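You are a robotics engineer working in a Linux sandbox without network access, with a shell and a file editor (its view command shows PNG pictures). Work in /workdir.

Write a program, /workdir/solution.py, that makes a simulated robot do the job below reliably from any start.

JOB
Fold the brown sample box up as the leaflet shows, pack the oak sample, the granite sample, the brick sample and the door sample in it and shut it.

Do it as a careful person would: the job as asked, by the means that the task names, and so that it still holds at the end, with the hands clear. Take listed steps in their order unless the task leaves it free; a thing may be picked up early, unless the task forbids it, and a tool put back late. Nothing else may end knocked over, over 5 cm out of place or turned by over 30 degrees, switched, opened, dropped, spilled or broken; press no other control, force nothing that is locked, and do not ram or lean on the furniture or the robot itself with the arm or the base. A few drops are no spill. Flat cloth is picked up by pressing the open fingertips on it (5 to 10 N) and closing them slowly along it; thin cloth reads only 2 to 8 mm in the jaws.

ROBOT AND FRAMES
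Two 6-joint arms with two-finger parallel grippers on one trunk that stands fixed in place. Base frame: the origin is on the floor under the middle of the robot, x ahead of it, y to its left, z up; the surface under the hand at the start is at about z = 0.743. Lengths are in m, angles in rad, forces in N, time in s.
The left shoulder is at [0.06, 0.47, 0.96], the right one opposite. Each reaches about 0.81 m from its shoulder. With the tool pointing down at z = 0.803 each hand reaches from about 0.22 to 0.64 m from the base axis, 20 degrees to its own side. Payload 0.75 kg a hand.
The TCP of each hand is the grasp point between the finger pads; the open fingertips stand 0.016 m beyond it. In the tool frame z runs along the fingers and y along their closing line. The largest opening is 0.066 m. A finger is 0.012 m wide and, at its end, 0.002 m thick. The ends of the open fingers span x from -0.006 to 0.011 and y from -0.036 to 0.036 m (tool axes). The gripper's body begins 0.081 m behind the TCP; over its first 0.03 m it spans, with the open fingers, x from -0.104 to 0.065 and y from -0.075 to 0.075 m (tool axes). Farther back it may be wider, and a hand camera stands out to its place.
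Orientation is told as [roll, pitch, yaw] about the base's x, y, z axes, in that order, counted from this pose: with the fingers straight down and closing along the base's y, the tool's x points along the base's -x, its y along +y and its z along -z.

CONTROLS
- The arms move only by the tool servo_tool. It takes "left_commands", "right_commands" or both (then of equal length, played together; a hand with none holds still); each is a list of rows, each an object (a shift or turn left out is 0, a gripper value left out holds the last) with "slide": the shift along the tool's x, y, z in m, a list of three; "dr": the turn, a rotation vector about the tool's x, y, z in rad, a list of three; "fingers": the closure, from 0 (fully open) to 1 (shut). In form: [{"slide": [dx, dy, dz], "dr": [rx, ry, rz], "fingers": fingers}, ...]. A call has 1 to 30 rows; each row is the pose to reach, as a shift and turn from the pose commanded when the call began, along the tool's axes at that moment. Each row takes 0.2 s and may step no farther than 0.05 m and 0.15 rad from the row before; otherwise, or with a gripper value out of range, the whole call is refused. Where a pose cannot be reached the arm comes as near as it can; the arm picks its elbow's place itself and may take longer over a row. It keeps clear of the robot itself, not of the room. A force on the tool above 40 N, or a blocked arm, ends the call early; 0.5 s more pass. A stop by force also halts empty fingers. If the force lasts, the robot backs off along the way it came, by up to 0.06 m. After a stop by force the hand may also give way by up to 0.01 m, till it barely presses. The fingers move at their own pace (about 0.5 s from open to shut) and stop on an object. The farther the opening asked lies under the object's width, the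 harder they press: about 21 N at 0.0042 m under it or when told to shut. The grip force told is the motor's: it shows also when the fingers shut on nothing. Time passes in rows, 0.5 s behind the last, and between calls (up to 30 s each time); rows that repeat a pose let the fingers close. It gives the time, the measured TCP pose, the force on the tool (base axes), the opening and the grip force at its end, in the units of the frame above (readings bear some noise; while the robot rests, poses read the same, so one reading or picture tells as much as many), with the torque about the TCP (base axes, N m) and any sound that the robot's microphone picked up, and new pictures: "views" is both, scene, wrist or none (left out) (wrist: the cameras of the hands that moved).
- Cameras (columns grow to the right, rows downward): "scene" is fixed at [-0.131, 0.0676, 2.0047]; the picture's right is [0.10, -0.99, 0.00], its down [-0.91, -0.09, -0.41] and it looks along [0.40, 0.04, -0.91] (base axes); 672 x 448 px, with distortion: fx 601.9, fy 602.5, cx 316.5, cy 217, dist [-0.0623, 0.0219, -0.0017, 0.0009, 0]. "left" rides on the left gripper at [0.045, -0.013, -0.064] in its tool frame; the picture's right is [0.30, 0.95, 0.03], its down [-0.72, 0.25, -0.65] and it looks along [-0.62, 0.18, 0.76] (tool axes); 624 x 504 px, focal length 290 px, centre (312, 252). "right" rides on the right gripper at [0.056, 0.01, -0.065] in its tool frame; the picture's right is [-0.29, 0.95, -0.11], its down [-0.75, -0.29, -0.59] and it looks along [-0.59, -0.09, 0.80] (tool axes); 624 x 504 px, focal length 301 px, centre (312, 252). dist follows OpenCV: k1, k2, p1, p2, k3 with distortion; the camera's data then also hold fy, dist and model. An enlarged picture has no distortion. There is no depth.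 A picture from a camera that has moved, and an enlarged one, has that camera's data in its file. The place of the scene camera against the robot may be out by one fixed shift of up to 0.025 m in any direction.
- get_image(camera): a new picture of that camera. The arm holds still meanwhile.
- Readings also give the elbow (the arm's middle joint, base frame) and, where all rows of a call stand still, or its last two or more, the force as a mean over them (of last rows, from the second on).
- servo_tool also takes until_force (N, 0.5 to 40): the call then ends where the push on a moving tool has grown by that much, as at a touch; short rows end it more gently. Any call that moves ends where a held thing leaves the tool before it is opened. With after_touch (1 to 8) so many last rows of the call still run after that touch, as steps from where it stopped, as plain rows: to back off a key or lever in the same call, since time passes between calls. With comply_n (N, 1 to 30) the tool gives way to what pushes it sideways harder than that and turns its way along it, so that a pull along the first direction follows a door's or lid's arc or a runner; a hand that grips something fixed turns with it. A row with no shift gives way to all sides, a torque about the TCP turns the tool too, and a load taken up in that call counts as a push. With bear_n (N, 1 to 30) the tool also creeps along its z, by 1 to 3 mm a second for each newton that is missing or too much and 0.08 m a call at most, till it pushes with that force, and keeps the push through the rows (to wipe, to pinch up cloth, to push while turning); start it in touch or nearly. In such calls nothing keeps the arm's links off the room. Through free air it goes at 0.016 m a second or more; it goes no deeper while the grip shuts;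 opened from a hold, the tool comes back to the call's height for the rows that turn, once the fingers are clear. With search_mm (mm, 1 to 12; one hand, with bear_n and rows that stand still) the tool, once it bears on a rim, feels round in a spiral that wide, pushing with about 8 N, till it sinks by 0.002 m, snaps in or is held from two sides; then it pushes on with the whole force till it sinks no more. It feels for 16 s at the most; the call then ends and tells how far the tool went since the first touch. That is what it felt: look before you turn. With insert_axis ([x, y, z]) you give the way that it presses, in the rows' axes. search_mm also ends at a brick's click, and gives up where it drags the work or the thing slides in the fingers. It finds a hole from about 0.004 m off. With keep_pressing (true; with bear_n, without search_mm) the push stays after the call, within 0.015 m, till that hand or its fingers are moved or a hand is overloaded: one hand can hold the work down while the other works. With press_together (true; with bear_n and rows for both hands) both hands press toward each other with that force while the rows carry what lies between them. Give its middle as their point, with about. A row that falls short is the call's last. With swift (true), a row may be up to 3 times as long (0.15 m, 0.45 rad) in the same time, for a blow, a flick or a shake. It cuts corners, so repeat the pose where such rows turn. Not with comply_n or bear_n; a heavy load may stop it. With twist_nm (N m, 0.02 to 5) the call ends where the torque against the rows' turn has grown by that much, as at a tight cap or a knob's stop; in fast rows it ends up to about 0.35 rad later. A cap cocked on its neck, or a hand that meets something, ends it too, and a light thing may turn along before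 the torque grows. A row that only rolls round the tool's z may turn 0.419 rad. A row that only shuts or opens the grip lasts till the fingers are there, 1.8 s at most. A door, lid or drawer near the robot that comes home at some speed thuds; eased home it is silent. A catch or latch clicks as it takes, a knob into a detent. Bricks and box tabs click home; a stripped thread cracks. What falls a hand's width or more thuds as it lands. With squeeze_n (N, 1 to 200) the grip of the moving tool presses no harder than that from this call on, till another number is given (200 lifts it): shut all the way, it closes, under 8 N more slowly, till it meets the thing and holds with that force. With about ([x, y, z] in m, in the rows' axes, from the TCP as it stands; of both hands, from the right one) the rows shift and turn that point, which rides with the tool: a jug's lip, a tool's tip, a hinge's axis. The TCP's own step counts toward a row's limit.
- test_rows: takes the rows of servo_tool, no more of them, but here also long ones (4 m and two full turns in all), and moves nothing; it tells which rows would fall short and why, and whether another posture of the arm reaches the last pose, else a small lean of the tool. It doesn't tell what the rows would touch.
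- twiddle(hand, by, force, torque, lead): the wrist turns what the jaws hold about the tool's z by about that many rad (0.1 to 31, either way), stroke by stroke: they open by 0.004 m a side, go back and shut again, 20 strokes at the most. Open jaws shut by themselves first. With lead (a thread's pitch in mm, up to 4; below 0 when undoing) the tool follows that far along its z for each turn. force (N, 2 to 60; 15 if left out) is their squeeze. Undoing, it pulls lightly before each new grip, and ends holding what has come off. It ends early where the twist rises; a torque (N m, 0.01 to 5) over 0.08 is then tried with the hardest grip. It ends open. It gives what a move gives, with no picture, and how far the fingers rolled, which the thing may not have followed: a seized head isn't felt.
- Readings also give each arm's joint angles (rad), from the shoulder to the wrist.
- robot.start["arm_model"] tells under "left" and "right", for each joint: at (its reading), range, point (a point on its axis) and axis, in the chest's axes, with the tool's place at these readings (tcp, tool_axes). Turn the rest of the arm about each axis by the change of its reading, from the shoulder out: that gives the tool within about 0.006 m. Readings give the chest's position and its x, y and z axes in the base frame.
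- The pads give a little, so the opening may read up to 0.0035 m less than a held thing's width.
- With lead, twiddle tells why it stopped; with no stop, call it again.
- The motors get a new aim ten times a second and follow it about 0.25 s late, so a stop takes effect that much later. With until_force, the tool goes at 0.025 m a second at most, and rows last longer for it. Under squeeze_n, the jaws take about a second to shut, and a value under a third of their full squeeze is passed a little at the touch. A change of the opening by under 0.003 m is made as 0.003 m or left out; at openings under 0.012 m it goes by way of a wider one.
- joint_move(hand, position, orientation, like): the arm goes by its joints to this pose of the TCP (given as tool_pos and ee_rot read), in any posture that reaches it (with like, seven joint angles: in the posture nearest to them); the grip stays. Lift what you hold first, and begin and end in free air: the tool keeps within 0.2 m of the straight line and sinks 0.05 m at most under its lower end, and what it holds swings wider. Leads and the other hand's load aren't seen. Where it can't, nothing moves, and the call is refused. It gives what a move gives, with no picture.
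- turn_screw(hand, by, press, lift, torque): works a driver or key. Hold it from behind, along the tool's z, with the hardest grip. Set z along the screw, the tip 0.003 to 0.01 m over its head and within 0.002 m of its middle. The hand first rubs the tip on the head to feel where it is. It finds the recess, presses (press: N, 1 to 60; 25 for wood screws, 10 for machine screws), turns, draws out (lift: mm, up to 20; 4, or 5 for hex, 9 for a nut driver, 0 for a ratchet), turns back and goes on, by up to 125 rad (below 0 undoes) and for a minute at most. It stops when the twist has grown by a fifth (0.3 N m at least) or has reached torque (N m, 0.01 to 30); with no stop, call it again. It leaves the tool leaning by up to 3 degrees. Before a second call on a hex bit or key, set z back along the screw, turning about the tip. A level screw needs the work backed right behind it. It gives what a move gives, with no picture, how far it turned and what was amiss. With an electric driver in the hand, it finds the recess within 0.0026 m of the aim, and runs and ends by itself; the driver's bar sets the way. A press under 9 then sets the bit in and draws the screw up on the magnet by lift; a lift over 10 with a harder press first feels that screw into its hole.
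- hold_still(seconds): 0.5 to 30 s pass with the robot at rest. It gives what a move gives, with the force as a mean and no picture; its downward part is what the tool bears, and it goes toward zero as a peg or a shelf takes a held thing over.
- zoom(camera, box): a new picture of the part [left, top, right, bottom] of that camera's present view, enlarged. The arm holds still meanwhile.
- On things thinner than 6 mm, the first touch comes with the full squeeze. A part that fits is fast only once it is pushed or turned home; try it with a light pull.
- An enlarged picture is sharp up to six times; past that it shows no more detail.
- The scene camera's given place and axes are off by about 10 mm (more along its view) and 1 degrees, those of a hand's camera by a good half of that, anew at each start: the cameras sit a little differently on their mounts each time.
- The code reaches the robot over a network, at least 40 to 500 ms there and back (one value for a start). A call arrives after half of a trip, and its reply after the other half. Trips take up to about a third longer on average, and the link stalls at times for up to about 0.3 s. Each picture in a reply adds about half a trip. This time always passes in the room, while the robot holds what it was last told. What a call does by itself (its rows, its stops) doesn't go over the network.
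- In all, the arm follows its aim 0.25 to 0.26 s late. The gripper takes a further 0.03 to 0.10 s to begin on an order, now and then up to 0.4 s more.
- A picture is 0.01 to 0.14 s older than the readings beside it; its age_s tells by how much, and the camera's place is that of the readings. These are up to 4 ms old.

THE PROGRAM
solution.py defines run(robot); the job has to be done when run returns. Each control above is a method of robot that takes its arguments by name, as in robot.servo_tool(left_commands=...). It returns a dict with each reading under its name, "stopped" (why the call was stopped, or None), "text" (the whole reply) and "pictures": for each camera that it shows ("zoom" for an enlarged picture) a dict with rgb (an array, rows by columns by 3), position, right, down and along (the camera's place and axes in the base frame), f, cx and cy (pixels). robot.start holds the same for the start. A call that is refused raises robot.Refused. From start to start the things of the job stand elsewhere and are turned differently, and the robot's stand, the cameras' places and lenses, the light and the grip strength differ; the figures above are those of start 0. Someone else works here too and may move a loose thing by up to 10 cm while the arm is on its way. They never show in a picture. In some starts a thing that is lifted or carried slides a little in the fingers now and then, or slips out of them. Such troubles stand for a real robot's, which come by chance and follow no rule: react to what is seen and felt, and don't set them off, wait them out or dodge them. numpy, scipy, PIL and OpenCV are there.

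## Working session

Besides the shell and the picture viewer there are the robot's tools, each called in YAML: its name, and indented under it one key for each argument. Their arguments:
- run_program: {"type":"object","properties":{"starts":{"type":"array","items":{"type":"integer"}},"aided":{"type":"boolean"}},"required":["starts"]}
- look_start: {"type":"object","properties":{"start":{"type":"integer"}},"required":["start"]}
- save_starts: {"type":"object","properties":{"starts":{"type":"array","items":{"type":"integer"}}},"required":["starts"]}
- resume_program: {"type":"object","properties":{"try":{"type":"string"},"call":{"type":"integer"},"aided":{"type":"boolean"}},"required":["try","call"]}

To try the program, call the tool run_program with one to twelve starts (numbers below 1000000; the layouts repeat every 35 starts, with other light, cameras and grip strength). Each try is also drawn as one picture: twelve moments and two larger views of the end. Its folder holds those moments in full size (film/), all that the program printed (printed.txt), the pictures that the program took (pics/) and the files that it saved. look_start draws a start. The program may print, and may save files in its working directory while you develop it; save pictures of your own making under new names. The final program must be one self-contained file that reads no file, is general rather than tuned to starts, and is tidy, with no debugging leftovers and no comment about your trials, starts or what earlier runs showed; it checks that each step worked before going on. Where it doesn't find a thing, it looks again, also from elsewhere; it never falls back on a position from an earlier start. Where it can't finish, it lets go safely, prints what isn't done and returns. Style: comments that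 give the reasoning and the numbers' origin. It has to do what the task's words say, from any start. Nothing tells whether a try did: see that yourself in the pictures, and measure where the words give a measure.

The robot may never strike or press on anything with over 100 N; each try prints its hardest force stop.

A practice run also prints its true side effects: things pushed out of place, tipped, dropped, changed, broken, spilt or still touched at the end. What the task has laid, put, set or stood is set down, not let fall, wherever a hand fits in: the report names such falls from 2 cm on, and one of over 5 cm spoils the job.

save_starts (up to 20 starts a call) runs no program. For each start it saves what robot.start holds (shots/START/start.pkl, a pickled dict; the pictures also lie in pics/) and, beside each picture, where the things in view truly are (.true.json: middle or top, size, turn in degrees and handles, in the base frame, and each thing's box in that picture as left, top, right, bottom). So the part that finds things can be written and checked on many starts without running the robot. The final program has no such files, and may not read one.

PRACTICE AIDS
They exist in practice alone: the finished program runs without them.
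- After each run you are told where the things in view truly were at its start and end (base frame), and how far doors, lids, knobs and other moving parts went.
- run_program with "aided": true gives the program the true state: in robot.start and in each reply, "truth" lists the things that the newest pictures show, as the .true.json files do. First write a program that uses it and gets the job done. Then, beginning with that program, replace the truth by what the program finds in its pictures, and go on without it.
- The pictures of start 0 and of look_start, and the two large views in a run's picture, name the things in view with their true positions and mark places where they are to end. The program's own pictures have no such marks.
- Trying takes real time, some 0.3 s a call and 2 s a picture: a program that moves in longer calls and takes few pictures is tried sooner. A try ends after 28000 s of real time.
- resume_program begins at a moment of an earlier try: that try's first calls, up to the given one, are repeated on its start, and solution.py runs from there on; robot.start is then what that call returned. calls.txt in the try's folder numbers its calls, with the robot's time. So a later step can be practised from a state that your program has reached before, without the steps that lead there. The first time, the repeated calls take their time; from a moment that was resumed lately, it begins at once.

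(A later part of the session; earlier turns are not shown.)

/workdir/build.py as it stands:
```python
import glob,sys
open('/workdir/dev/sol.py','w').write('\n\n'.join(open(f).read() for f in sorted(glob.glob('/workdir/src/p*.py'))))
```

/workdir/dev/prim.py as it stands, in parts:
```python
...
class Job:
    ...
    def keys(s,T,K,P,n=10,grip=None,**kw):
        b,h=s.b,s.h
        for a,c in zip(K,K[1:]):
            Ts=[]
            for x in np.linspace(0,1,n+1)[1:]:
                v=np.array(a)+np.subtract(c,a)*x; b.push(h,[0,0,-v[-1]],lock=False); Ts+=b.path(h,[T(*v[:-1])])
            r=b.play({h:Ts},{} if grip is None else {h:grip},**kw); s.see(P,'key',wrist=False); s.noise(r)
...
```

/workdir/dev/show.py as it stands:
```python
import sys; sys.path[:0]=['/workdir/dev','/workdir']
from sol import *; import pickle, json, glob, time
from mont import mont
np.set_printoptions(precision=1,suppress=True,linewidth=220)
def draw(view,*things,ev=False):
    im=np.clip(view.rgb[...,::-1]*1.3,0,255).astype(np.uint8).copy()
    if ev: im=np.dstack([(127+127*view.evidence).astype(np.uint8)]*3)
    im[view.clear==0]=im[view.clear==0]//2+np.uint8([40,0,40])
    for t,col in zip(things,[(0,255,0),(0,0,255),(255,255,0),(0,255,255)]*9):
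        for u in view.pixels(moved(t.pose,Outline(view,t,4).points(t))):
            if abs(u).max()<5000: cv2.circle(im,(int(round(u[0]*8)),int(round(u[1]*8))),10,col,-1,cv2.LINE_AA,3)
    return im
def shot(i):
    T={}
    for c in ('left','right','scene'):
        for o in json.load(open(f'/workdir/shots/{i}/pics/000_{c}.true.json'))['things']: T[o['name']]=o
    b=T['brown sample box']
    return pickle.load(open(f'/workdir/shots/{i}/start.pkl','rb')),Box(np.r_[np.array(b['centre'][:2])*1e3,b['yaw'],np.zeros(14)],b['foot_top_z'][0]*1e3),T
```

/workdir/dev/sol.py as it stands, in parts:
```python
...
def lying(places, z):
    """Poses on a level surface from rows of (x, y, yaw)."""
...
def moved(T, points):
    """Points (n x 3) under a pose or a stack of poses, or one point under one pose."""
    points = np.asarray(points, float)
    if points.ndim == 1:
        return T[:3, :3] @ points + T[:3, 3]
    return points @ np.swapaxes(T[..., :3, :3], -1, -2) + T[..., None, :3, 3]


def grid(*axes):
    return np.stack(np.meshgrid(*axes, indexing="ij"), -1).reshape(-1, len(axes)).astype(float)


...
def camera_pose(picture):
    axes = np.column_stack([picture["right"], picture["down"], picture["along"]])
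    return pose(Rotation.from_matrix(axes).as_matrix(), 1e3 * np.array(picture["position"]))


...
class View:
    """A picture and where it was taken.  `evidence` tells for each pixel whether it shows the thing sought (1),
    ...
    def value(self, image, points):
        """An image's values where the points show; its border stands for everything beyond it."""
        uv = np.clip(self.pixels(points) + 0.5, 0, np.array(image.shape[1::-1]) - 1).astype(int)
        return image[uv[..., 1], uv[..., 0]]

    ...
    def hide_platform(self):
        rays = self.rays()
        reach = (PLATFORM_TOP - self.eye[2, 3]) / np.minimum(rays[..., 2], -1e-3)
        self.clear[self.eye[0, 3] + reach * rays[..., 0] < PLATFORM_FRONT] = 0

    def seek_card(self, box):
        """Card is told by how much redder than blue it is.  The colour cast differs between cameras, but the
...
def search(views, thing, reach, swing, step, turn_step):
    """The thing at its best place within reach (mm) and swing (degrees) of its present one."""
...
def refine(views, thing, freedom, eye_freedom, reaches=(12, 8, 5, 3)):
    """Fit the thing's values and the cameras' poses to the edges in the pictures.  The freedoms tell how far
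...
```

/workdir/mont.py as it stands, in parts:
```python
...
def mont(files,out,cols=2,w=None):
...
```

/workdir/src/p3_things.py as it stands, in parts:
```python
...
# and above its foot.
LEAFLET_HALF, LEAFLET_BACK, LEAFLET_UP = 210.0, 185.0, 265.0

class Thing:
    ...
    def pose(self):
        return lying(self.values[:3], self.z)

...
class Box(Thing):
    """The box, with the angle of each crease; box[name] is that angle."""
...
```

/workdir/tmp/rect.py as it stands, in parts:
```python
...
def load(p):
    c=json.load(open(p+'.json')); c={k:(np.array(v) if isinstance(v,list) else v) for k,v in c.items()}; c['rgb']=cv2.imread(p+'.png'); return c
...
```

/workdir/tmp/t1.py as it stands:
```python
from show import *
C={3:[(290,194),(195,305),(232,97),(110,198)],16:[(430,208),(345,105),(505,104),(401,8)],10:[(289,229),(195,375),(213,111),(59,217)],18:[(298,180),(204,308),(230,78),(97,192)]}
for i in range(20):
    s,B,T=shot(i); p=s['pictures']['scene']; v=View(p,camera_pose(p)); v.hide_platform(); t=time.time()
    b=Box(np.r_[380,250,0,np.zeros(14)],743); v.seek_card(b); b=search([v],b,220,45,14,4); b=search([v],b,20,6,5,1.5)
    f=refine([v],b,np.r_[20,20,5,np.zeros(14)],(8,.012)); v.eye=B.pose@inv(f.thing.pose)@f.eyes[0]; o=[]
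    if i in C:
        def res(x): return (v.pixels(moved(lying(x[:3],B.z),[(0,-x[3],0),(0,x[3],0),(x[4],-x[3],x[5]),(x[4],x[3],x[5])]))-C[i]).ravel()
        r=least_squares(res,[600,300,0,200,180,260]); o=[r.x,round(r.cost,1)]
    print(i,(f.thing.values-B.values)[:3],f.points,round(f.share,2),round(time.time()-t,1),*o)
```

```bash
cd /workdir && cat dev/bot1.py dev/box.py dev/wrap.py solution.py mont.py last.sh tmp/l.py; cat dev/bot0.py
```

```text
from bot0 import *
from vis0 import *
TIP=np.array([0.001,0,0.016])
def sagfric(h,q):
    g=grav(h,q)
    return np.array([0,2.3*g[1],2.1*g[2],0,3*g[4],0])/1e3, np.array([3,4+1.25*abs(g[1]),8.5,3,4,3])/1e3
class Bot1(Bot):
    def __init__(s,robot,cal,name='state'):
        super().__init__(robot); s.cal=cal; s.dir={h:np.zeros(6) for h in SH}; s.trim={h:np.zeros(6) for h in SH}
        f=f'/workdir/tmp/{name}.pkl'
        s.q={h:ik(h,read_pose(s.r,h)) for h in SH}
        if s.r['t']<0.5:
            for h in SH: s.cmd[h]=pose(DOWN,s.cmd[h][:3,3]+[0,0,0.004])
        else:
            import glob
            for f in sorted(glob.glob('/workdir/runs/*/log.pkl'))[::-1]:
                m=[e for e in pickle.load(open(f,'rb')) if -0.01<=s.r['t']-e.get('t',-9)<1.5 and np.abs(np.subtract(e['left_tool_pos'],s.r['left_tool_pos'])).max()<0.005 and e['call']!='start']
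                if m: s.cmd=m[-1]['cmd']; s.q,s.dir,s.trim=m[-1]['st']; break
            else: print('NO STATE')
    def keep(s,r,name):
        import copy
        r=super().keep(r,name)
        if name!='start': s.log[-1]['st']=copy.deepcopy((s.q,s.dir,s.trim))
        return r
    def true(s,h,q): return s.cal[h][1]@fk(h,q+s.cal[h][0])@pose(p=TIP)
    def joints(s,h,T):
        q=ik(h,inv(s.cal[h][1])@T@pose(p=-TIP),s.q[h]+s.cal[h][0]); assert q is not None and (q>LO).all() and (q<HI).all(),(h,T,q)
        return q-s.cal[h][0]
    def at(s,h): return s.true(h,ik(h,read_pose(s.r,h),s.q[h]))
    def aim(s,h): return s.true(h,s.q[h])
    def order(s,h):
        sag,fr=sagfric(h,s.q[h]); return fk(h,s.q[h]-sag+fr*s.dir[h]+s.trim[h])
    def path(s,h,Ts,ff=1):
        out=[]
        for T in Ts:
            q=s.joints(h,T); d=q-s.q[h]; s.dir[h]=np.clip(s.dir[h]+ff*d/0.003,-1,1); s.trim[h]*=np.exp(-np.abs(d)/0.1); s.q[h]=q; out.append(s.order(h))
        return out
    def hop(s,h,T):
        s.q[h]=s.joints(h,T); s.dir[h]*=0; s.trim[h]*=0; return s.jump(h,s.order(h))
    def follow(s,h,Ts,grip=None,ff=1,**kw): return s.play({h:s.path(h,Ts,ff)},{} if grip is None else {h:grip},**kw)
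    def move(s,h,T,step=0.025,turn=0.1,hold=0,**kw): return s.follow(h,line(s.aim(h),T,step,turn)+[T]*hold,**kw)
    def settle(s,h,tol=0.001,n=4):
        for k in range(n):
            e=s.at(h)[:3,3]-s.aim(h)[:3,3]
            if np.linalg.norm(e)<tol: break
            d=s.q[h]-ik(h,read_pose(s.r,h),s.q[h])
            for j in range(6):
                if abs(d[j])<0.0015: continue
                if d[j]*s.dir[h][j]>0.9*abs(d[j]): s.trim[h][j]+=d[j]
                else: s.dir[h][j]=np.sign(d[j]); s.trim[h][j]=0
            s.play({h:[s.order(h)]*2})
        if np.linalg.norm(s.at(h)[:3,3]-s.aim(h)[:3,3])>2*tol: print('settle',k,np.round(1e3*(s.at(h)[:3,3]-s.aim(h)[:3,3]),1))
    def peek(s,p,w=60,tag=''):
        sc=s.scene; u=pix(sc,app(inv(cam_pose(sc)),p)); r=s.zoom('scene',[max(0,u[0]-w),max(0,u[1]-w*2/3),min(672,u[0]+w),min(448,u[1]+w*2/3)]); s.tell(r,tag); return r
    def tell(s,r,tag=''):
        T={o['name'].replace('brown sample box ',''):o for o in r.get('truth',[])}; b=T.get('brown sample box',{})
        A={''.join(w[0] for w in n.split()):o['now'] for n,o in T.items() if 'now' in o}; L=s.__dict__.setdefault('last',{}); D={n:a for n,a in sorted(A.items()) if abs(a-L.get(n,0))>1.5}; L.update(D)
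        print(len(s.log)-1,tag,*np.int32(np.array(b.get('centre',[0]))*1e3),'y%s t%s'%(b.get('yaw'),b.get('tilt')),*['%s=%.0f'%x for x in D.items()],*['F%.0f,%.0f,%.0f o%.1f g%.0f'%(*s.r[h+'_ft_force'],s.r[h+'_opening']*1e3,s.r[h+'_grasp_force']) for h in s.show])
    show=['left']
def tool(p,z=-Z,y=Y):
    z=unit(z); y=unit(y-z*np.dot(y,z)); return pose(np.stack([np.cross(y,z),y,z],1),np.array(p)/1e3)
def about(p,axis,deg):
    R=rot(axis,np.radians(deg)); p=np.array(p)/1e3; return pose(R,p-R@p)
CAL11={'left':(np.array([-9.9,13.5,-5.4,68.2,19.5,18.9])/1e3+np.array([0,-.5*7,1.6*3.6,0,0,0])/1e3,pose(rotv(np.array([4.6,-10.9,-13.7])/1e3),np.array([8.4,1.9,-1.7])/1e3)),
       'right':(np.array([-25,-1.7,-0.5,83,-5,-17.4])/1e3,pose(rot(Z,-0.006),[0,-0.0006,0]))}
B11=pose(np.eye(3),[0.407,0.134,0.731])
def start11(robot):
    b=Bot1(robot,CAL11); b.scene=pickle.load(open('/workdir/shots/11/start.pkl','rb'))['pictures']['scene']; return b,B11
KP=np.array([43,265,227,78,37,10.4])
def push(s,h,F,at=(0,0,0),lock=True):
    """feed a force F (base axes, by the tool on the world) forward"""
    s.F[h]=(np.array(F,float),np.array(at,float))
    if lock: s.dir[h]=np.array([0,1. if F[2]<0 else 0,0,0,0,0]); s.trim[h]*=0
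def order(s,h):
    q=s.q[h]; sag,fr=sagfric(h,q); T,P,A=chain(h,q); F,at=s.F[h]; p=app(T,TIP+at)
    tau=np.array([np.cross(p-P[j],F)@A[j] for j in range(6)])
    return fk(h,q-sag+fr*s.dir[h]+s.trim[h]+tau/KP)
Bot1.push=push; Bot1.order=order; Bot1.F={h:(np.zeros(3),np.zeros(3)) for h in SH}
def angles(r): return {''.join(w[0] for w in o['name'].split()[3:]):o['now'] for o in r['truth'] if 'now' in o}
def tbox(r,z=0.731):
    B=truth_box(r); B[2,3]=z; return B
from kin import *
# name: parent, point on crease (flat, mm), outward direction, outline (flat, mm)
def _mirror(P): return [(-x,y) for x,y in P[::-1]]
def _both(P): return P+_mirror(P)
PANELS={'base':(None,(0,0),(0,1),_both([(96.5,-81.5),(96.5,81.5)])),
 'fw':('base',(0,-81.5),(0,-1),_both([(98.3,-136.5),(98.3,-87),(96.5,-81.5)])),
 'wt':('fw',(0,-136.5),(0,-1),_both([(94,-143.5),(94,-136.5)])),
 'iw':('wt',(0,-143.5),(0,-1),_both([(36,-196),(38,-199),(69,-199),(71,-196),(91,-196),(94,-143.5)])),
 'bw':('base',(0,81.5),(0,1),_both([(96.5,81.5),(97,136.6)])),
 'l':('bw',(0,136.6),(0,1),_both([(93,136.6),(93,142),(91.5,142),(91.5,281.2),(93,281.2),(93,288.5)])),
 'lf':('l',(0,288.5),(0,1),_both([(87.5,288.5),(76,334.4)]))}
for c,m in (('r',1),('l',-1)):
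    f=(lambda P:P) if m>0 else _mirror
    PANELS[c+'s']=('base',(m*96.5,0),(m,0),f([(96.5,-78.3),(152,-78.3),(152,78.3),(96.5,78.3)]))
    PANELS[c+'fe']=(c+'s',(m*125,-78.3),(0,-1),f([(100,-78.3),(100,-138.2),(140,-138.2),(150,-118.2),(150,-78.3)]))
    PANELS[c+'be']=(c+'s',(m*125,78.3),(0,1),f([(150,78.3),(150,116.8),(140,136.8),(100,136.8),(100,78.3)]))
    PANELS[c+'lw']=('l',(m*91.5,228),(m,0),f([(91.5,142),(102,143.6),(111.4,149.9),(120.4,160),(130.1,174.5),(139.4,192.8),(139.4,262.8),(91.5,281.2)]))
WIDTH={'rs':55.5,'ls':55.5,'rlw':47.9,'llw':47.9,'lf':45.9,'iw':52.5,'wt':59.5,'fw':56.5,'rfe':59.9,'lfe':59.9,'rbe':58.5,'lbe':58.5}
def crease(n):
    """flat frame on the crease: x outward, z up (inner face), y = z cross x; folding turns about -y"""
    _,p,u,_=PANELS[n]; u=np.array([*u,0.]); return pose(np.stack([u,np.cross(Z,u),Z],1),[p[0]/1e3,p[1]/1e3,0.0015])
def frames(ang):
    F={'base':np.eye(4)}
    for n,(par,*_) in PANELS.items():
        if par: C=crease(n); F[n]=F[par]@C@pose(rot(Y,-np.radians(ang.get(n,0))))@inv(C)
    return F
def hinge(B,ang,n): return B@frames(ang)[PANELS[n][0]]@crease(n)
from prim import *
import sys, traceback
def main(f):
    def run(robot):
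        j=Job(robot)
        try: f(j,j.b,j.h)
        except Exception: print([(f.name,f.lineno) for f in traceback.extract_tb(sys.exc_info()[2])],repr(sys.exc_info()[1])[:300])
        finally: j.b.save()
    return run
import sys; sys.path.insert(0,'/workdir/dev')
from wrap import *
@main
def run(s,b,h):
    s.shut2(d1=32,d2=32,late=True)
import sys, cv2, numpy as np
def mont(files,out,cols=2,w=None):
    ims=[cv2.imread(f) if isinstance(f,str) else f for f in files]
    W=w or max(i.shape[1] for i in ims)
    ims=[cv2.resize(i,(W,int(i.shape[0]*W/i.shape[1])),interpolation=cv2.INTER_AREA) for i in ims]
    H=max(i.shape[0] for i in ims)
    o=[]
    for i,f in zip(ims,files):
        c=np.zeros((H,W,3),np.uint8); c[:i.shape[0]]=i
        if isinstance(f,str): cv2.putText(c,f.split('/')[-1][:-4],(3,14),0,0.5,(0,255,255),1)
        o.append(c)
    while len(o)%cols: o.append(np.zeros((H,W,3),np.uint8))
    cv2.imwrite(out,np.vstack([np.hstack(o[k:k+cols]) for k in range(0,len(o),cols)]))
if __name__=='__main__':
    mont(sys.argv[4:],sys.argv[1],int(sys.argv[2]),int(sys.argv[3]))
R=$(ls -d runs/* | tail -1); python3 mont.py tmp/a.png ${1:-4} ${2:-400} $(ls $R/pics/*${3}.png | grep -v /000_)
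import sys,pickle,glob; import numpy as np
L=pickle.load(open(sorted(glob.glob('runs/%s*/log.pkl'%sys.argv[1]))[-1],'rb'))
for k in range(int(sys.argv[2]),min(len(L),int(sys.argv[3]))):
    e=L[k]
    if e['call']=='servo': print(k,e['t'],np.round(np.array(e['left_tool_pos'])*1e3,1),np.round((e['cmd']['left'][:3,3]-e['left_tool_pos'])*1e3),e['left_ft_force'],e['left_torque'],e['left_opening'],e['left_grasp_force'])
from kin import *
np.set_printoptions(precision=4,suppress=True,linewidth=200)
class Bot:
    lost=False
    def __init__(s,robot):
        s.robot=robot; s.r=robot.start; s.log=[]
        s.cmd={h:read_pose(s.r,h) for h in SH}
        s.keep(s.r,'start')
    def keep(s,r,name):
        if 'left_tool_pos' in r: s.r=r
        e={k:v for k,v in r.items() if k!='pictures'}; e['call']=name; e['cmd']={h:s.cmd[h].copy() for h in SH}; e['read']={h:read_pose(s.r,h) for h in SH}
        e['pictures']={c:{k:(v if k!='rgb' else cv2.imencode('.png',v)[1]) for k,v in p.items()} for c,p in r.get('pictures',{}).items()}
        s.log.append(e); return r
    def save(s): pickle.dump(s.log,open('log.pkl','wb'))
    def jump(s,h,T):
        r=s.robot.joint_move(hand=h,position=T[:3,3].tolist(),orientation=Rot.from_matrix(T[:3,:3]@DOWN).as_euler('xyz').tolist())
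        s.cmd[h]=T.copy(); return s.keep(r,'jump')
    def play(s,paths,grip={},**kw):
        if len(paths)==1:
            (h,p),=paths.items(); P=[]; G=[]; A=s.cmd[h]
            for k,T in enumerate(p):
                l=line(A,T,kw.pop('vmax',0.045) if k==0 else .045,.14); P+=l; A=T
                if h in grip: G+=[grip[h] if np.isscalar(grip[h]) else grip[h][min(k,len(grip[h])-1)]]*len(l)
            paths={h:P}; grip={h:G} if G else {}
        n=max(len(p) for p in paths.values())
        for k in range(0,n,30):
            a={}
            for h,p in paths.items():
                p=(p+[p[-1]]*(n-len(p)))[k:k+30]; I=inv(s.cmd[h]); rows=[]
                for j,T in enumerate(p):
                    D=I@T; row={'slide':D[:3,3].tolist(),'dr':logv(D[:3,:3]).tolist()}
                    if h in grip: row['fingers']=float(grip[h] if np.isscalar(grip[h]) else grip[h][min(k+j,len(grip[h])-1)])
                    rows.append(row)
                a[h+'_commands']=rows; s.cmd[h]=p[-1].copy()
            r=s.keep(s.robot.servo_tool(**a,**{q:v for q,v in kw.items() if q!='views' or k+30>=n}),'servo')
            if 'held thing left' in (r['stopped'] or ''):
                import re; done=min(n-1,k+int(re.search(r'row (\d+)',r['stopped'])[1])); print('(left the tool)')
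                for h in paths: s.cmd[h]=read_pose(r,h)
                return s.play({h:p[done:] for h,p in paths.items()},{h:g[done:] for h,g in grip.items()},**kw)
            if r['stopped'] or 'out of reach' in r['text']:
                print('STOP',r['t'],r['stopped'],[l for l in r['text'].split('\n') if 'reach' in l]); s.lost=True
                for h in paths: s.cmd[h]=read_pose(r,h)
                break
        return r
    def go(s,h,T,step=0.03,turn=0.12,grip=None,hold=0,**kw):
        return s.play({h:line(s.cmd[h],T,step,turn)+[T]*hold},{} if grip is None else {h:grip},**kw)
    def pic(s,c): return s.keep(s.robot.get_image(camera=c),'pic')
    def zoom(s,c,box): return s.keep(s.robot.zoom(camera=c,box=[int(b) for b in box]),'zoom')
def truth_box(r):
    T={o['name']:o for o in r['truth']}
    if 'brown sample box' not in T:
        o=T['brown sample box back wall']; R=rot(Z,np.arctan2(o['axis'][1],o['axis'][0])); return pose(R,o['pivot']-R@[0,.0815,.002])
    b=T['brown sample box']; c=np.array(b['centre']); a=np.radians(b['yaw'])
    return pose(rot(Z,a),[c[0],c[1],b['foot_top_z'][0]])
```

```bash
cd /workdir && python3 build.py && PYTHONPATH=dev:$PYTHONPATH python3 tmp/t1.py
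```

```text
0 [-0.3 -7.3  0.5] 161 0.53 0.3
1 [ 2.2 34.8  1.3] 417 0.99 0.2
2 [ 21.1 -12.   -0.9] 233 0.71 0.2
3 [23.9  1.7  0.4] 391 0.94 0.2 [574.5 297.1 -10.7 204.9 150.6 253.1] 1.3
4 [-39.1  -8.2  -1.7] 319 0.76 0.2
5 [ -0.5 -21.2  -0.8] 221 0.99 0.3
6 [-5.5 -2.8  1.1] 334 0.91 0.2
7 [-4.4  6.1  0.2] 304 0.73 0.3
8 [11.  24.6  0. ] 353 0.87 0.2
9 [ 0.2 11.7 -0.5] 271 0.65 0.3
10 [-26.2 -17.1  -1.7] 400 0.96 0.2 [581.6 439.6   6.4 203.9 147.  261.5] 5.0
11 [-15.3   5.4  -0.5] 309 0.74 0.2
12 [  1.1 -15.4   1. ] 317 0.76 0.2
13 [-1.  11.5 -0.8] 359 0.86 0.3
14 [30.9 -3.  -0.3] 383 0.92 0.2
15 [-19.3  -5.8  -0.2] 410 0.98 0.3
16 [-16.7 -18.5   0.1] 220 0.68 0.2 [550.9 403.   14.5 205.5 148.9 254.1] 0.5
17 [-9.  -8.7 -0.3] 260 0.86 0.2
18 [18.7 14.9  0.8] 278 0.8 0.2 [536.7 174.4  -6.9 204.4 152.7 254.5] 1.1
19 [-20.4  -8.5  -1. ] 294 0.71 0.2
```

View /workdir/start0/pics/000_scene.png

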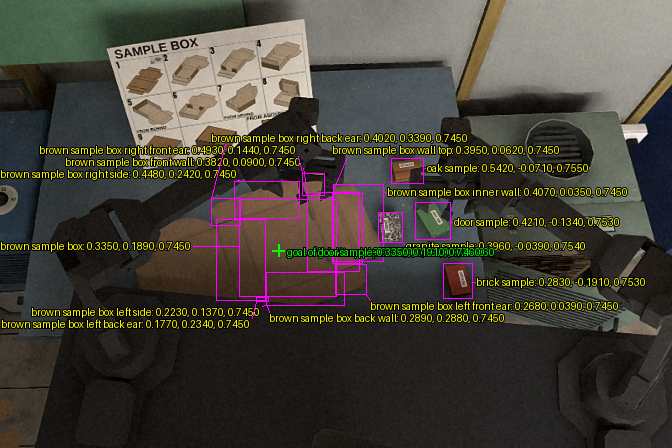

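```bash
cd /workdir && ls runs | tr '\n' ' '; ls runs/059*; ls runs/059*/pics | head -30; python3 mont.py tmp/a.png 4 480 $(for i in 0 1 2 3 4 5 6 7 8 9 10 11; do echo shots/$i/pics/000_scene.png; done); cat shots/11/pics/000_scene.true.json | head -c 3000
```

```text
002_start1 003_start10 004_start11 005_start11 006_start11 007_start11 008_start11 009_start11 010_start11 011_start11 012_start11 013_start11 014_start11 015_start11 016_start11 017_start11 018_start11 019_start11 020_start11 021_start11 022_start11 023_start11 024_start11 025_start11 026_start11 027_start11 028_start11 029_start11 030_start11 031_start11 032_start11 033_start11 034_start11 035_start11 036_start11 037_start11 038_start11 039_start11 040_start11 041_start11 042_start11 043_start11 044_start11 045_start11 046_start11 047_start11 048_start11 049_start11 050_start11 051_start11 052_start11 053_start11 054_start11 055_start11 056_start11 057_start11 058_start11 059_start11 calls.txt
film
film.png
log.pkl
pics
printed.txt
solution.py
679_zoom.json
679_zoom.png
681_left.json
681_left.png
682_zoom.json
682_zoom.png
685_zoom.json
685_zoom.png
687_zoom.json
687_zoom.png
689_zoom.json
689_zoom.png
691_zoom.json
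691_zoom.png
693_zoom.json
693_zoom.png
695_zoom.json
695_zoom.png
697_zoom.json
697_zoom.png
699_left.json
699_left.png
700_zoom.json
700_zoom.png
702_left.json
702_left.png
703_zoom.json
703_zoom.png
{"time_s": 0.0, "things": [{"name": "brown sample box", "centre": [0.407, 0.134, 0.733], "size": [0.193, 0.163, 0.003], "yaw": 0.0, "tilt": 0, "foot_top_z": [0.731, 0.734], "box": [332, 220, 424, 283]}, {"name": "oak sample", "centre": [0.626, -0.083, 0.742], "size": [0.072, 0.046, 0.022], "yaw": 39.0, "tilt": 0, "foot_top_z": [0.731, 0.753], "box": [288, 167, 320, 191]}, {"name": "brown sample box inside", "top": [0.407, 0.135, 0.734], "size": [0.166, 0.126], "yaw": 0.0}, {"name": "granite sample", "centre": [0.425, -0.229, 0.742], "size": [0.062, 0.043, 0.021], "yaw": -29.0, "tilt": 0, "foot_top_z": [0.731, 0.752], "box": [370, 145, 390, 163]}, {"name": "brick sample", "centre": [0.386, -0.139, 0.741], "size": [0.064, 0.041, 0.02], "yaw": -52.0, "tilt": 0, "foot_top_z": [0.731, 0.751], "box": [382, 166, 408, 185]}, {"name": "door sample", "centre": [0.524, -0.229, 0.74], "size": [0.068, 0.047, 0.018], "yaw": -112.0, "tilt": 0, "foot_top_z": [0.731, 0.749], "box": [336, 142, 362, 163]}, {"name": "brown sample box back wall", "centre": [0.406, 0.243, 0.733], "moves": "turns", "axis": [1.0, 0.0, 0.0], "pivot": [0.406, 0.215, 0.733], "now": -0.0, "shut_open": [90.0, 0.0], "box": [328, 273, 423, 305]}, {"name": "brown sample box left side", "centre": [0.282, 0.133, 0.733], "moves": "turns", "axis": [0.0, 1.0, 0.0], "pivot": [0.31, 0.133, 0.733], "now": 0.0, "shut_open": [90.0, 0.0], "box": [423, 229, 450, 284]}, {"name": "brown sample box left back ear", "centre": [0.282, 0.241, 0.733], "handles": [[0.293, 0.263, 0.733]], "moves": "turns", "axis": [1.0, 0.0, 0.0], "pivot": [0.282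, 0.211, 0.733], "now": 0.0, "shut_open": [90.0, 0.0], "box": [425, 281, 449, 307]}, {"name": "brown sample box front wall", "centre": [0.407, 0.024, 0.733], "moves": "turns", "axis": [-1.0, 0.0, 0.0], "pivot": [0.407, 0.052, 0.733], "now": -0.0, "shut_open": [90.0, 0.0], "box": [343, 206, 424, 228]}, {"name": "brown sample box right side", "centre": [0.531, 0.134, 0.733], "moves": "turns", "axis": [0.0, -1.0, 0.0], "pivot": [0.503, 0.134, 0.733], "now": 0.0, "shut_open": [90.0, 0.0], "box": [308, 220, 343, 273]}, {"name": "brown sample box right back ear", "centre": [0.53, 0.241, 0.733], "handles": [[0.526, 0.264, 0.733]], "moves": "turns", "axis": [1.0, 0.0, 0.0], "pivot": [0.531, 0.212, 0.733], "now": 0.0, "shut_open": [90.0, 0.0], "box": [305, 269, 332, 295]}, {"name": "brown sample box wall top", "centre": [0.407, -0.007, 0.733], "moves": "turns", "axis": [-1.0, 0.0, 0.0], "pivot": [0.407, -0.003, 0.733], "now": -0.0, "shut_open": [90.0, 0.0], "box": [347, 204, 422, 213]}, {"name": "brown sample box left front ear", "centre": [0.283, 0.026, 0.733], "handles": [[0.294, 0.003, 0.733]], "moves": "turns", "axis": [-1.0, 0.0, 0.0], "pivot": [0.282, 0.055, 0.733], "now": -0.0, "shut_open": [90.0, 0.0], "box": [424, 213, 445, 232]}, {"name": "brown sample box lid", "centre": [0.406, 0.347, 0.733], "moves": "turns", "axis": [1.0, 0.0, 0.0], "pivot": [0.406, 0.27, 0.733], "now":
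```

View /workdir/tmp/a.png

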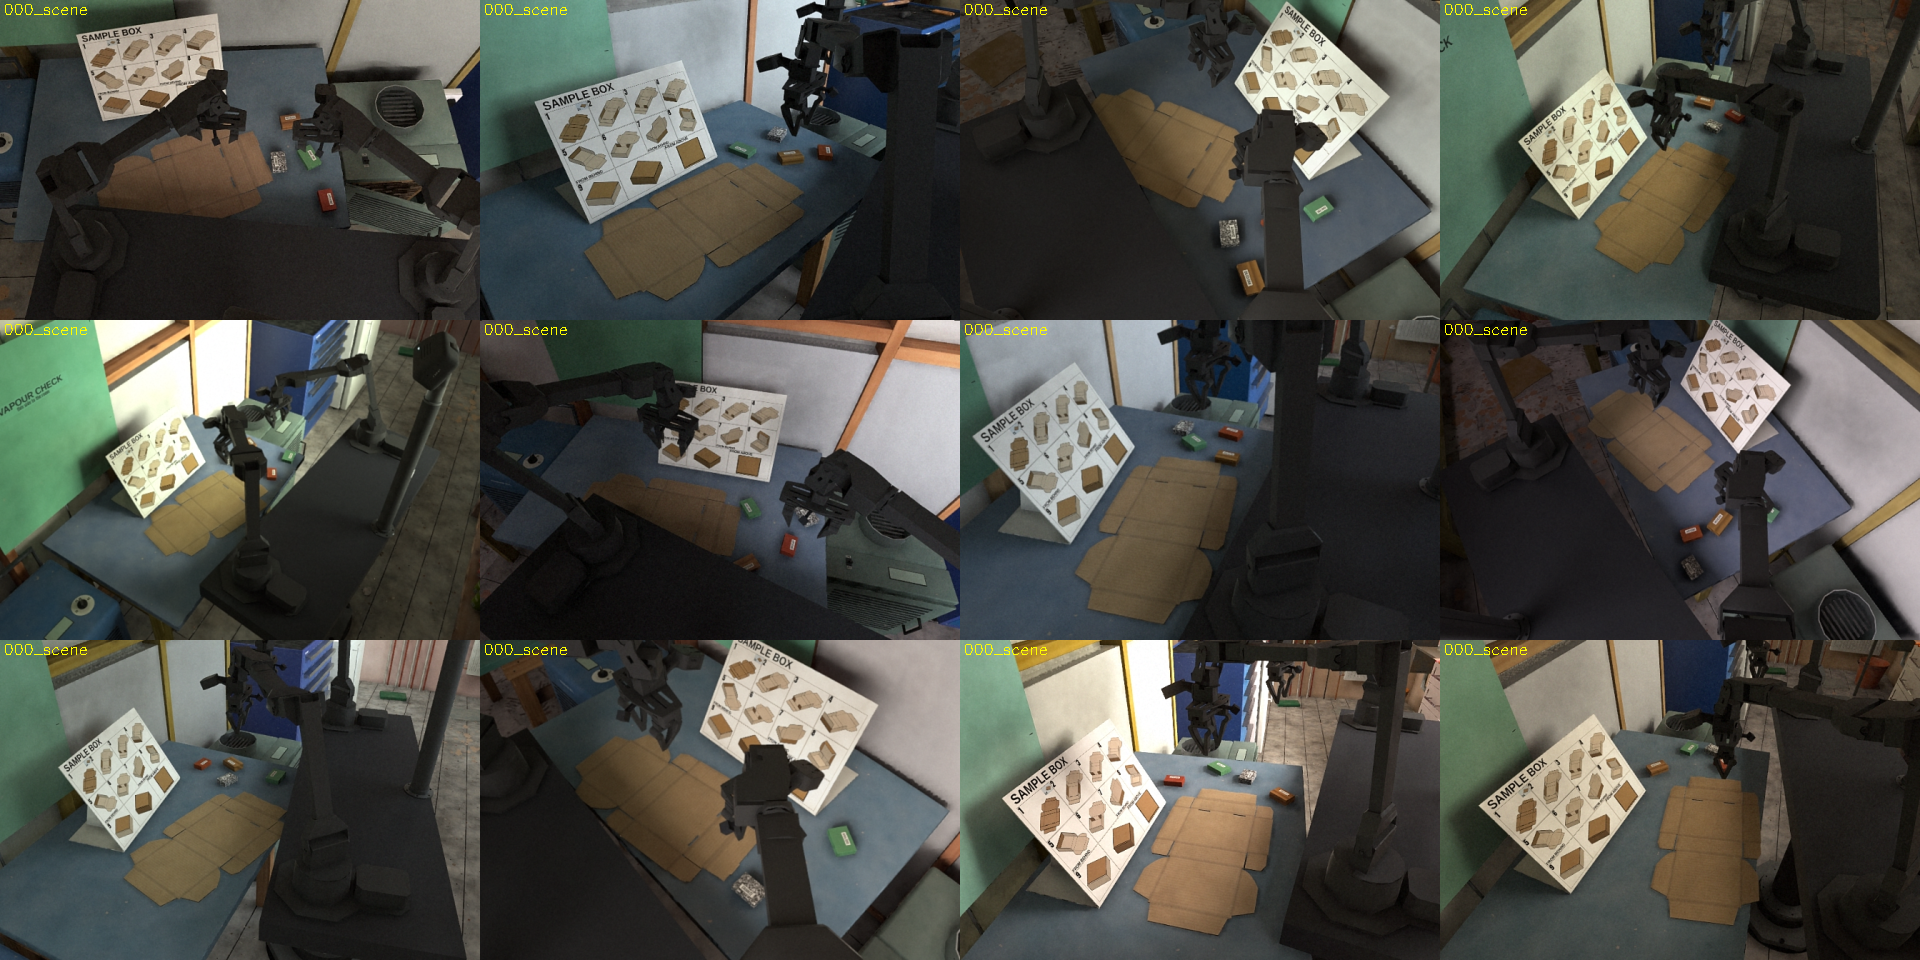

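```bash
cd /workdir && cat tmp/cal.py; cat runs/004*/solution.py; python3 - <<'E'
import pickle,glob
for r in ('002','003','004'):
    L=pickle.load(open(glob.glob(f'runs/{r}*/log.pkl')[0],'rb'))
    print(r,len(L),[(k,list(e['pictures'])) for k,e in enumerate(L) if e['pictures']][:60])
print(L[3]['text'])
print({k:v for k,v in [e for e in L if e['pictures']][2]['pictures']['left'].items() if k!='rgb'})
print([e for e in L if e['pictures']][2].keys())
E
sed -n 172,193p dev/prim.py | cut -c1-260
```

```text
import sys; sys.path[:0]=['dev','.']
from vis0 import *
from scipy.optimize import least_squares
np.set_printoptions(precision=1,suppress=True,linewidth=200)
F=pickle.load(open(sys.argv[1]+'/fits.pkl','rb'))
def grav(h,q):
    T,P,A=chain(h,q)
    ms=[(0.79,P[1]+(P[2]-P[1])*0.7,1),(0.73,P[2]+(P[3]-P[2])*0.62,2),(0.115,P[3]+0.047*T[:3,2],4),(0.85,P[3]+0.11*T[:3,2]-0.012*T[:3,0],5)]
    return np.array([sum(np.cross(c-P[j],[0,0,-9.81*m])@A[j] for m,c,l in ms if l>=j) for j in range(6)])
for h in SH:
    D=[f for f in F if f[0]==h and f[4]['n']>100 and f[4]['n']>0.85*f[4]['m']]
    Q=[ik(h,d[1]) for d in D]; G=[grav(h,q) for q in Q]
    def res(x,raw=False):
        o=[]
        for (h_,T,C,Ct,info,cmd),q,g in zip(D,Q,G):
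            M=inv(T)@C; P=pose(rotv(x[21:24]),x[18:21])@fk(h,q+x[:6]+x[12:18]*g)@M@pose(rotv(x[9:12]),x[6:9]); E=inv(P)@Ct
            e=np.r_[E[:3,3],logv(E[:3,:3])]
            if raw:
                E2=Ct@inv(M); P2=P@inv(M); o.append(np.r_[(E2[:3,3]-P2[:3,3])*1e3,np.degrees(logv(E2[:3,:3]@P2[:3,:3].T))])
            else: o.append(np.linalg.cholesky(np.linalg.inv(np.linalg.inv(info['A'])+np.diag([0.0005]*3+[0.002]*3)**2)).T@e)
        return np.array(o) if raw else np.r_[np.ravel(o),x/sig]
    for name,sig in (('off+cam',np.r_[[.05]*6,[.005]*3,[.01]*3,[1e-6]*6,[.0005]*3,1e-6,1e-6,.005]),('+sag',np.r_[[.05]*6,[.005]*3,[.01]*3,[.02]*6,[.0005]*3,1e-6,1e-6,.005]),('+base',np.r_[[.05]*6,[.005]*3,[.01]*3,[.02]*6,[.05]*3,[.05]*3])):
        s=least_squares(res,np.zeros(24),x_scale=sig); r=res(s.x,True); print(h,name,round(s.cost),s.x*1e3,'\n  rms',np.sqrt((r**2).mean(0)))
        if name=='+sag': print(r.T)
import sys; sys.path.insert(0,'/workdir/dev')
from bot0 import *
def run(robot):
    b=Bot(robot); B=truth_box(robot.start); rng=np.random.default_rng(1)
    try:
        b.jump('right',pose(DOWN,[0.33,-0.35,1.0]))
        for h in ('left','right'):
            b.jump(h,pose(DOWN,[0.36,0.25 if h=='left' else -0.2,0.98]))
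            k=0
            while k<(22 if h=='left' else 12):
                p=app(B,[rng.uniform(-0.08,0.08),rng.uniform(-0.15,0.25) if h=='left' else rng.uniform(-0.2,0),rng.uniform(0.06,0.2)])
                tilt=rotv([rng.uniform(-0.5,0.5),rng.uniform(-0.5,0.1),0]) if h=='left' else rotv([rng.uniform(0.2,0.8),rng.uniform(-0.5,0.1),0])
                T=pose(tilt@rot(Z,rng.uniform(-2.2,1.2) if h=='left' else rng.uniform(0,2.5))@DOWN,p)
                q=ik(h,T)
                if q is None or (q<LO+.1).any() or (q>HI-.1).any() or q[4]<0.25 or p[0]<0.3: continue
                qs=[ik(h,t) for t in line(b.cmd[h],T)]
                if any(x is None or x[4]<0.2 or (x<LO).any() or (x>HI).any() for x in qs): continue
                b.go(h,T,hold=2,views='wrist',grip=0 if k%4 else 1); k+=1
            b.go(h,pose(DOWN,[0.33,0.5 if h=='left' else -0.3,1.0]))
    finally: b.save()
        b.follow(h,[T(94-40*x,rel) for x in np.linspace(0,1,10)]); b.follow(h,[b.aim(h)]*2,grip=.4); b.move(h,b.aim(h)@pose(p=[0,0,-.03])); s.see(P,'rest')
    def noise(s,r):
        l=[l for l in r['text'].split('\n') if 'sound' in l or 'click' in l or 'heard' in l]
        if l: print(l)
        assert not s.b.lost
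    def roll3(s,rho=39):
        b,h=s.b,s.h; B=s.B.copy(); P=[0,-.09,.03]; f0=s.ang['fw']; a0=f0+s.ang['wt']+s.ang['iw']
        def T(fw,ab,t,w,F,k):
            wt=np.interp(ab-fw,[0,150,180],[4,8,70]); p=app(frames(dict(fw=fw,wt=wt,iw=ab-fw-wt))['iw'],[0,-.1435-rho/1e3,0])*1e3
            z=np.array([0,np.sin(d2r(t)),-np.cos(d2r(t))]); out=np.array([0,z[2],-z[1]])
            return B@tool(p+out*w/2,z,k['flip']*out)
        K=np.array([(f0,a0-6,186-a0,30,0),(f0+3,158,22,30,6),(75,178,2,30,12),(95,196,-16,30,12),(93,218,-38,30,10),(92,224,-46,56,4),(91,230,0,36,5),(90,255,0,18,5),(90,268,0,9,5)])
        k=choose(b,h,lambda k:[T(*x,k) for x in K],s.z); T0=T(*K[0],k); b.follow(h,[b.aim(h)],grip=1-30/66,squeeze_n=20); transit(b,h,T0,s.z+.12); b.settle(h,.0015)
        for a,c in zip(K,K[1:]):
            Ts=[];g=[]
            for x in np.linspace(0,1,11)[1:]:
                v=a+(c-a)*x; b.push(h,[0,0,-v[4]],lock=False); Ts+=b.path(h,[T(*v,k)]); g.append(1-v[3]/66)
            r=b.play({h:Ts},{h:g}); s.see(P,'roll',wrist=False); s.noise(r)
        r=b.follow(h,[b.aim(h)]*4,grip=1); s.see(P,'pinched'); s.noise(r)
        b.push(h,[0,0,-22],lock=False); r=b.follow(h,[up(b.aim(h),-4)]*6,vmax=.007); s.see(P,'pressed'); s.noise(r); b.push(h,[0,0,0],lock=False); b.follow(h,[up(b.aim(h),4)],vmax=.01)
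        b.follow(h,[b.aim(h)]*3,grip=.6); s.see(P,'open'); b.move(h,up(b.aim(h),70)); s.see(P,'rest')
    def keys(s,T,K,P,n=10,grip=None,**kw):Traceback (most recent call last):
  File "<stdin>", line 3, in <module>
IndexError: list index out of range
```

```bash
cd /workdir && ls runs/00[2345]*; find runs -name fits.pkl; python3 - <<'E'
import pickle,glob
for r in ('003','004'):
  for f in glob.glob(f'runs/{r}*/log.pkl'):
    L=pickle.load(open(f,'rb'))
    print(r,len(L),[(k,*e['pictures']) for k,e in enumerate(L) if e['pictures']][:6])
print(L[3]['text'])
print({k:v for k,v in [e for e in L if e['pictures']][2]['pictures']['left'].items() if k!='rgb'})
print([e for e in L if e['pictures']][2].keys())
E
for f in $(find runs -name fits.pkl); do PYTHONPATH=dev:$PYTHONPATH python3 tmp/cal.py $(dirname $f) | grep -v '^ *\[' ; done
```

```text
runs/002_start1:
calls.txt
film
film.png
pics
printed.txt
solution.py

runs/003_start10:
calls.txt
film
film.png
pics
printed.txt
solution.py

runs/004_start11:
calls.txt
film
film.png
fits.pkl
log.pkl
pics
printed.txt
solution.py

runs/005_start11:
calls.txt
film
film.png
log.pkl
pics
printed.txt
solution.py
runs/004_start11/fits.pkl
004 40 [(0, 'scene', 'right', 'left'), (3, 'left'), (4, 'left'), (5, 'left'), (6, 'left'), (7, 'left')]
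t: 5.4
left_tool_pos: [0.406, 0.3613, 0.8118]
left_ee_rot: [0.539, 0.084, -0.736]
left_ft_force: [0.9, -0.4, 1.4]
left_mean force: [0.57, -0.89, 1.67]
left_torque: [0.12, 0.06, 0.11]
left_opening: 0.0
left_grasp_force: 26.0
left_joint angles: [0.593, 0.365, 0.0, 2.114, -0.778, 0.829, 0.419]
left_elbow: [0.1952, 0.3791, 1.2192]
right_tool_pos: [0.3297, -0.3493, 0.994]
right_ee_rot: [-0.012, 0.019, 0.004]
right_ft_force: [3.4, 1.8, 0.5]
right_mean force: [3.75, 1.78, 0.9]
right_torque: [-0.07, 0.08, -0.02]
right_opening: 0.0661
right_grasp_force: 0.1
right_joint angles: [0.422, -0.168, 0.0, 1.981, -0.002, 1.351, 0.419]
right_elbow: [0.068, -0.4658, 1.2658]
left joints allow a turn about the tool's z of: [3.491, -2.618]
chest position: [0.0, -0.0001, 0.96]
chest axes: [[1.0, 0.0, 0.0], [0.0, 1.0, 0.0], [0.0, 0.0, 1.0]]
{'position': array([0.3946, 0.1905, 0.9145]), 'right': array([ 0.1882,  0.8972, -0.3995]), 'down': array([0.7349, 0.1413, 0.6633]), 'along': array([ 0.6516, -0.4184, -0.6328]), 'f': 297.6, 'cx': 312.0, 'cy': 252.0, 'age_s': 0.094}
dict_keys(['stopped', 'text', 't', 'left_tool_pos', 'left_ee_rot', 'left_ft_force', 'left_mean force', 'left_torque', 'left_opening', 'left_grasp_force', 'left_joint angles', 'left_elbow', 'right_tool_pos', 'right_ee_rot', 'right_ft_force', 'right_mean force', 'right_torque', 'right_opening', 'right_grasp_force', 'right_joint angles', 'right_elbow', "left joints allow a turn about the tool's z of", 'chest position', 'chest axes', 'truth', 'call', 'cmd', 'read', 'pictures'])
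left off+cam 115 [-14.6   8.7  -5.7  74.1  22.3  17.8  -5.1   4.6   6.2   2.1  -7.4  -3.5   0.    0.   -0.    0.   -0.   -0.   -0.1  -1.7   0.2   0.   -0.   -8.7] 
  rms [0.7 1.1 1.2 0.2 0.3 0.2]
left +sag 113 [-14.3   2.9   2.2  74.4  22.6  17.4  -5.1   4.5   6.4   1.9  -7.4  -3.7  -0.    0.5  -1.7   2.6   0.9   2.7  -0.   -1.8   0.1   0.   -0.   -9.5] 
  rms [0.7 1.1 1.2 0.2 0.3 0.2]
left +base 57 [ -9.9  13.5  -5.4  68.2  19.5  18.9  -4.8   4.2   7.2   3.  -10.3  -5.9  -0.   -0.5   1.6   6.2   2.1  -3.1   8.4   1.9  -1.7   4.6 -10.9 -13.7] 
  rms [0.7 0.8 0.8 0.1 0.2 0.1]
right off+cam 33 [-25.   -1.7  -0.5  83.   -5.  -17.4  -0.6  -1.4  -2.1  11.    4.5   3.2   0.   -0.   -0.    0.    0.    0.   -0.1  -0.6  -0.    0.   -0.   -6. ] 
  rms [0.8 0.8 0.8 0.1 0.1 0.1]
right +sag 33 [-24.9  -0.9  -0.4  83.   -5.5 -17.5  -0.6  -1.4  -2.1  11.    4.5   3.2   0.   -0.1  -0.1   0.3   1.3   5.9  -0.1  -0.6   0.    0.   -0.   -6.2] 
  rms [0.8 0.8 0.8 0.1 0.1 0.1]
right +base 28 [-15.5   7.5  -1.9  83.8  -6.6 -14.1  -0.6  -2.2  -0.5  11.2   4.5   3.5   0.   -0.2  -0.5   2.1   2.    4.5   7.4  -1.3   2.6   1.7  -4.1 -12.1] 
  rms [0.7 0.7 0.8 0.1 0.1 0.1]
```

```bash
cd /workdir && sed -i 's/= 210.0, 185.0, 265.0/= 205.0, 150.0, 255.0/' src/p3_things.py && python3 build.py && cat > tmp/t2.py <<'E'
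from show import *
Ls={3:[574.5,297.1,-10.7],10:[581.6,439.6,6.4],16:[550.9,403,14.5],18:[536.7,174.4,-6.9]}
ims=[]
for i in range(20):
    s,B,T=shot(i); print(T['brown sample box']['size'][:2],end='')
    if i not in Ls: continue
    p=s['pictures']['scene']; v=View(p,camera_pose(p)); v.hide_platform()
    b=Box(np.r_[380,250,0,np.zeros(14)],743); v.seek_card(b); b=search([v],b,220,45,14,4); b=search([v],b,20,6,5,1.5)
    f=refine([v],b,np.r_[20,20,5,np.zeros(14)],(8,.012)); v.eye=B.pose@inv(f.thing.pose)@f.eyes[0]
    g=grid(np.arange(320,-30,-1),np.arange(230,-230,-1)); P=np.c_[g[:,0]*150/296,g[:,1],g[:,0]*255/296]
    im=v.value(v.rgb,moved(lying(Ls[i],B.z),P)).reshape(350,460,3); ims.append(np.clip(im[...,::-1],0,255).astype(np.uint8))
mont(ims,'tmp/a.png',4)
E
PYTHONPATH=dev:$PYTHONPATH python3 tmp/t2.py; python3 mont.py tmp/b.png 5 380 $(for i in 0 1 2 5 7 9 12 16 17 18; do echo shots/$i/pics/000_left.png; done)
```

```text
[0.193, 0.163][0.193, 0.163][0.193, 0.163][0.193, 0.163][0.193, 0.163][0.193, 0.163][0.193, 0.163][0.193, 0.163][0.193, 0.163][0.193, 0.163][0.193, 0.163][0.193, 0.163][0.193, 0.163][0.193, 0.163][0.193, 0.163][0.193, 0.163][0.193, 0.163][0.193, 0.163][0.193, 0.163][0.193, 0.163]
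```

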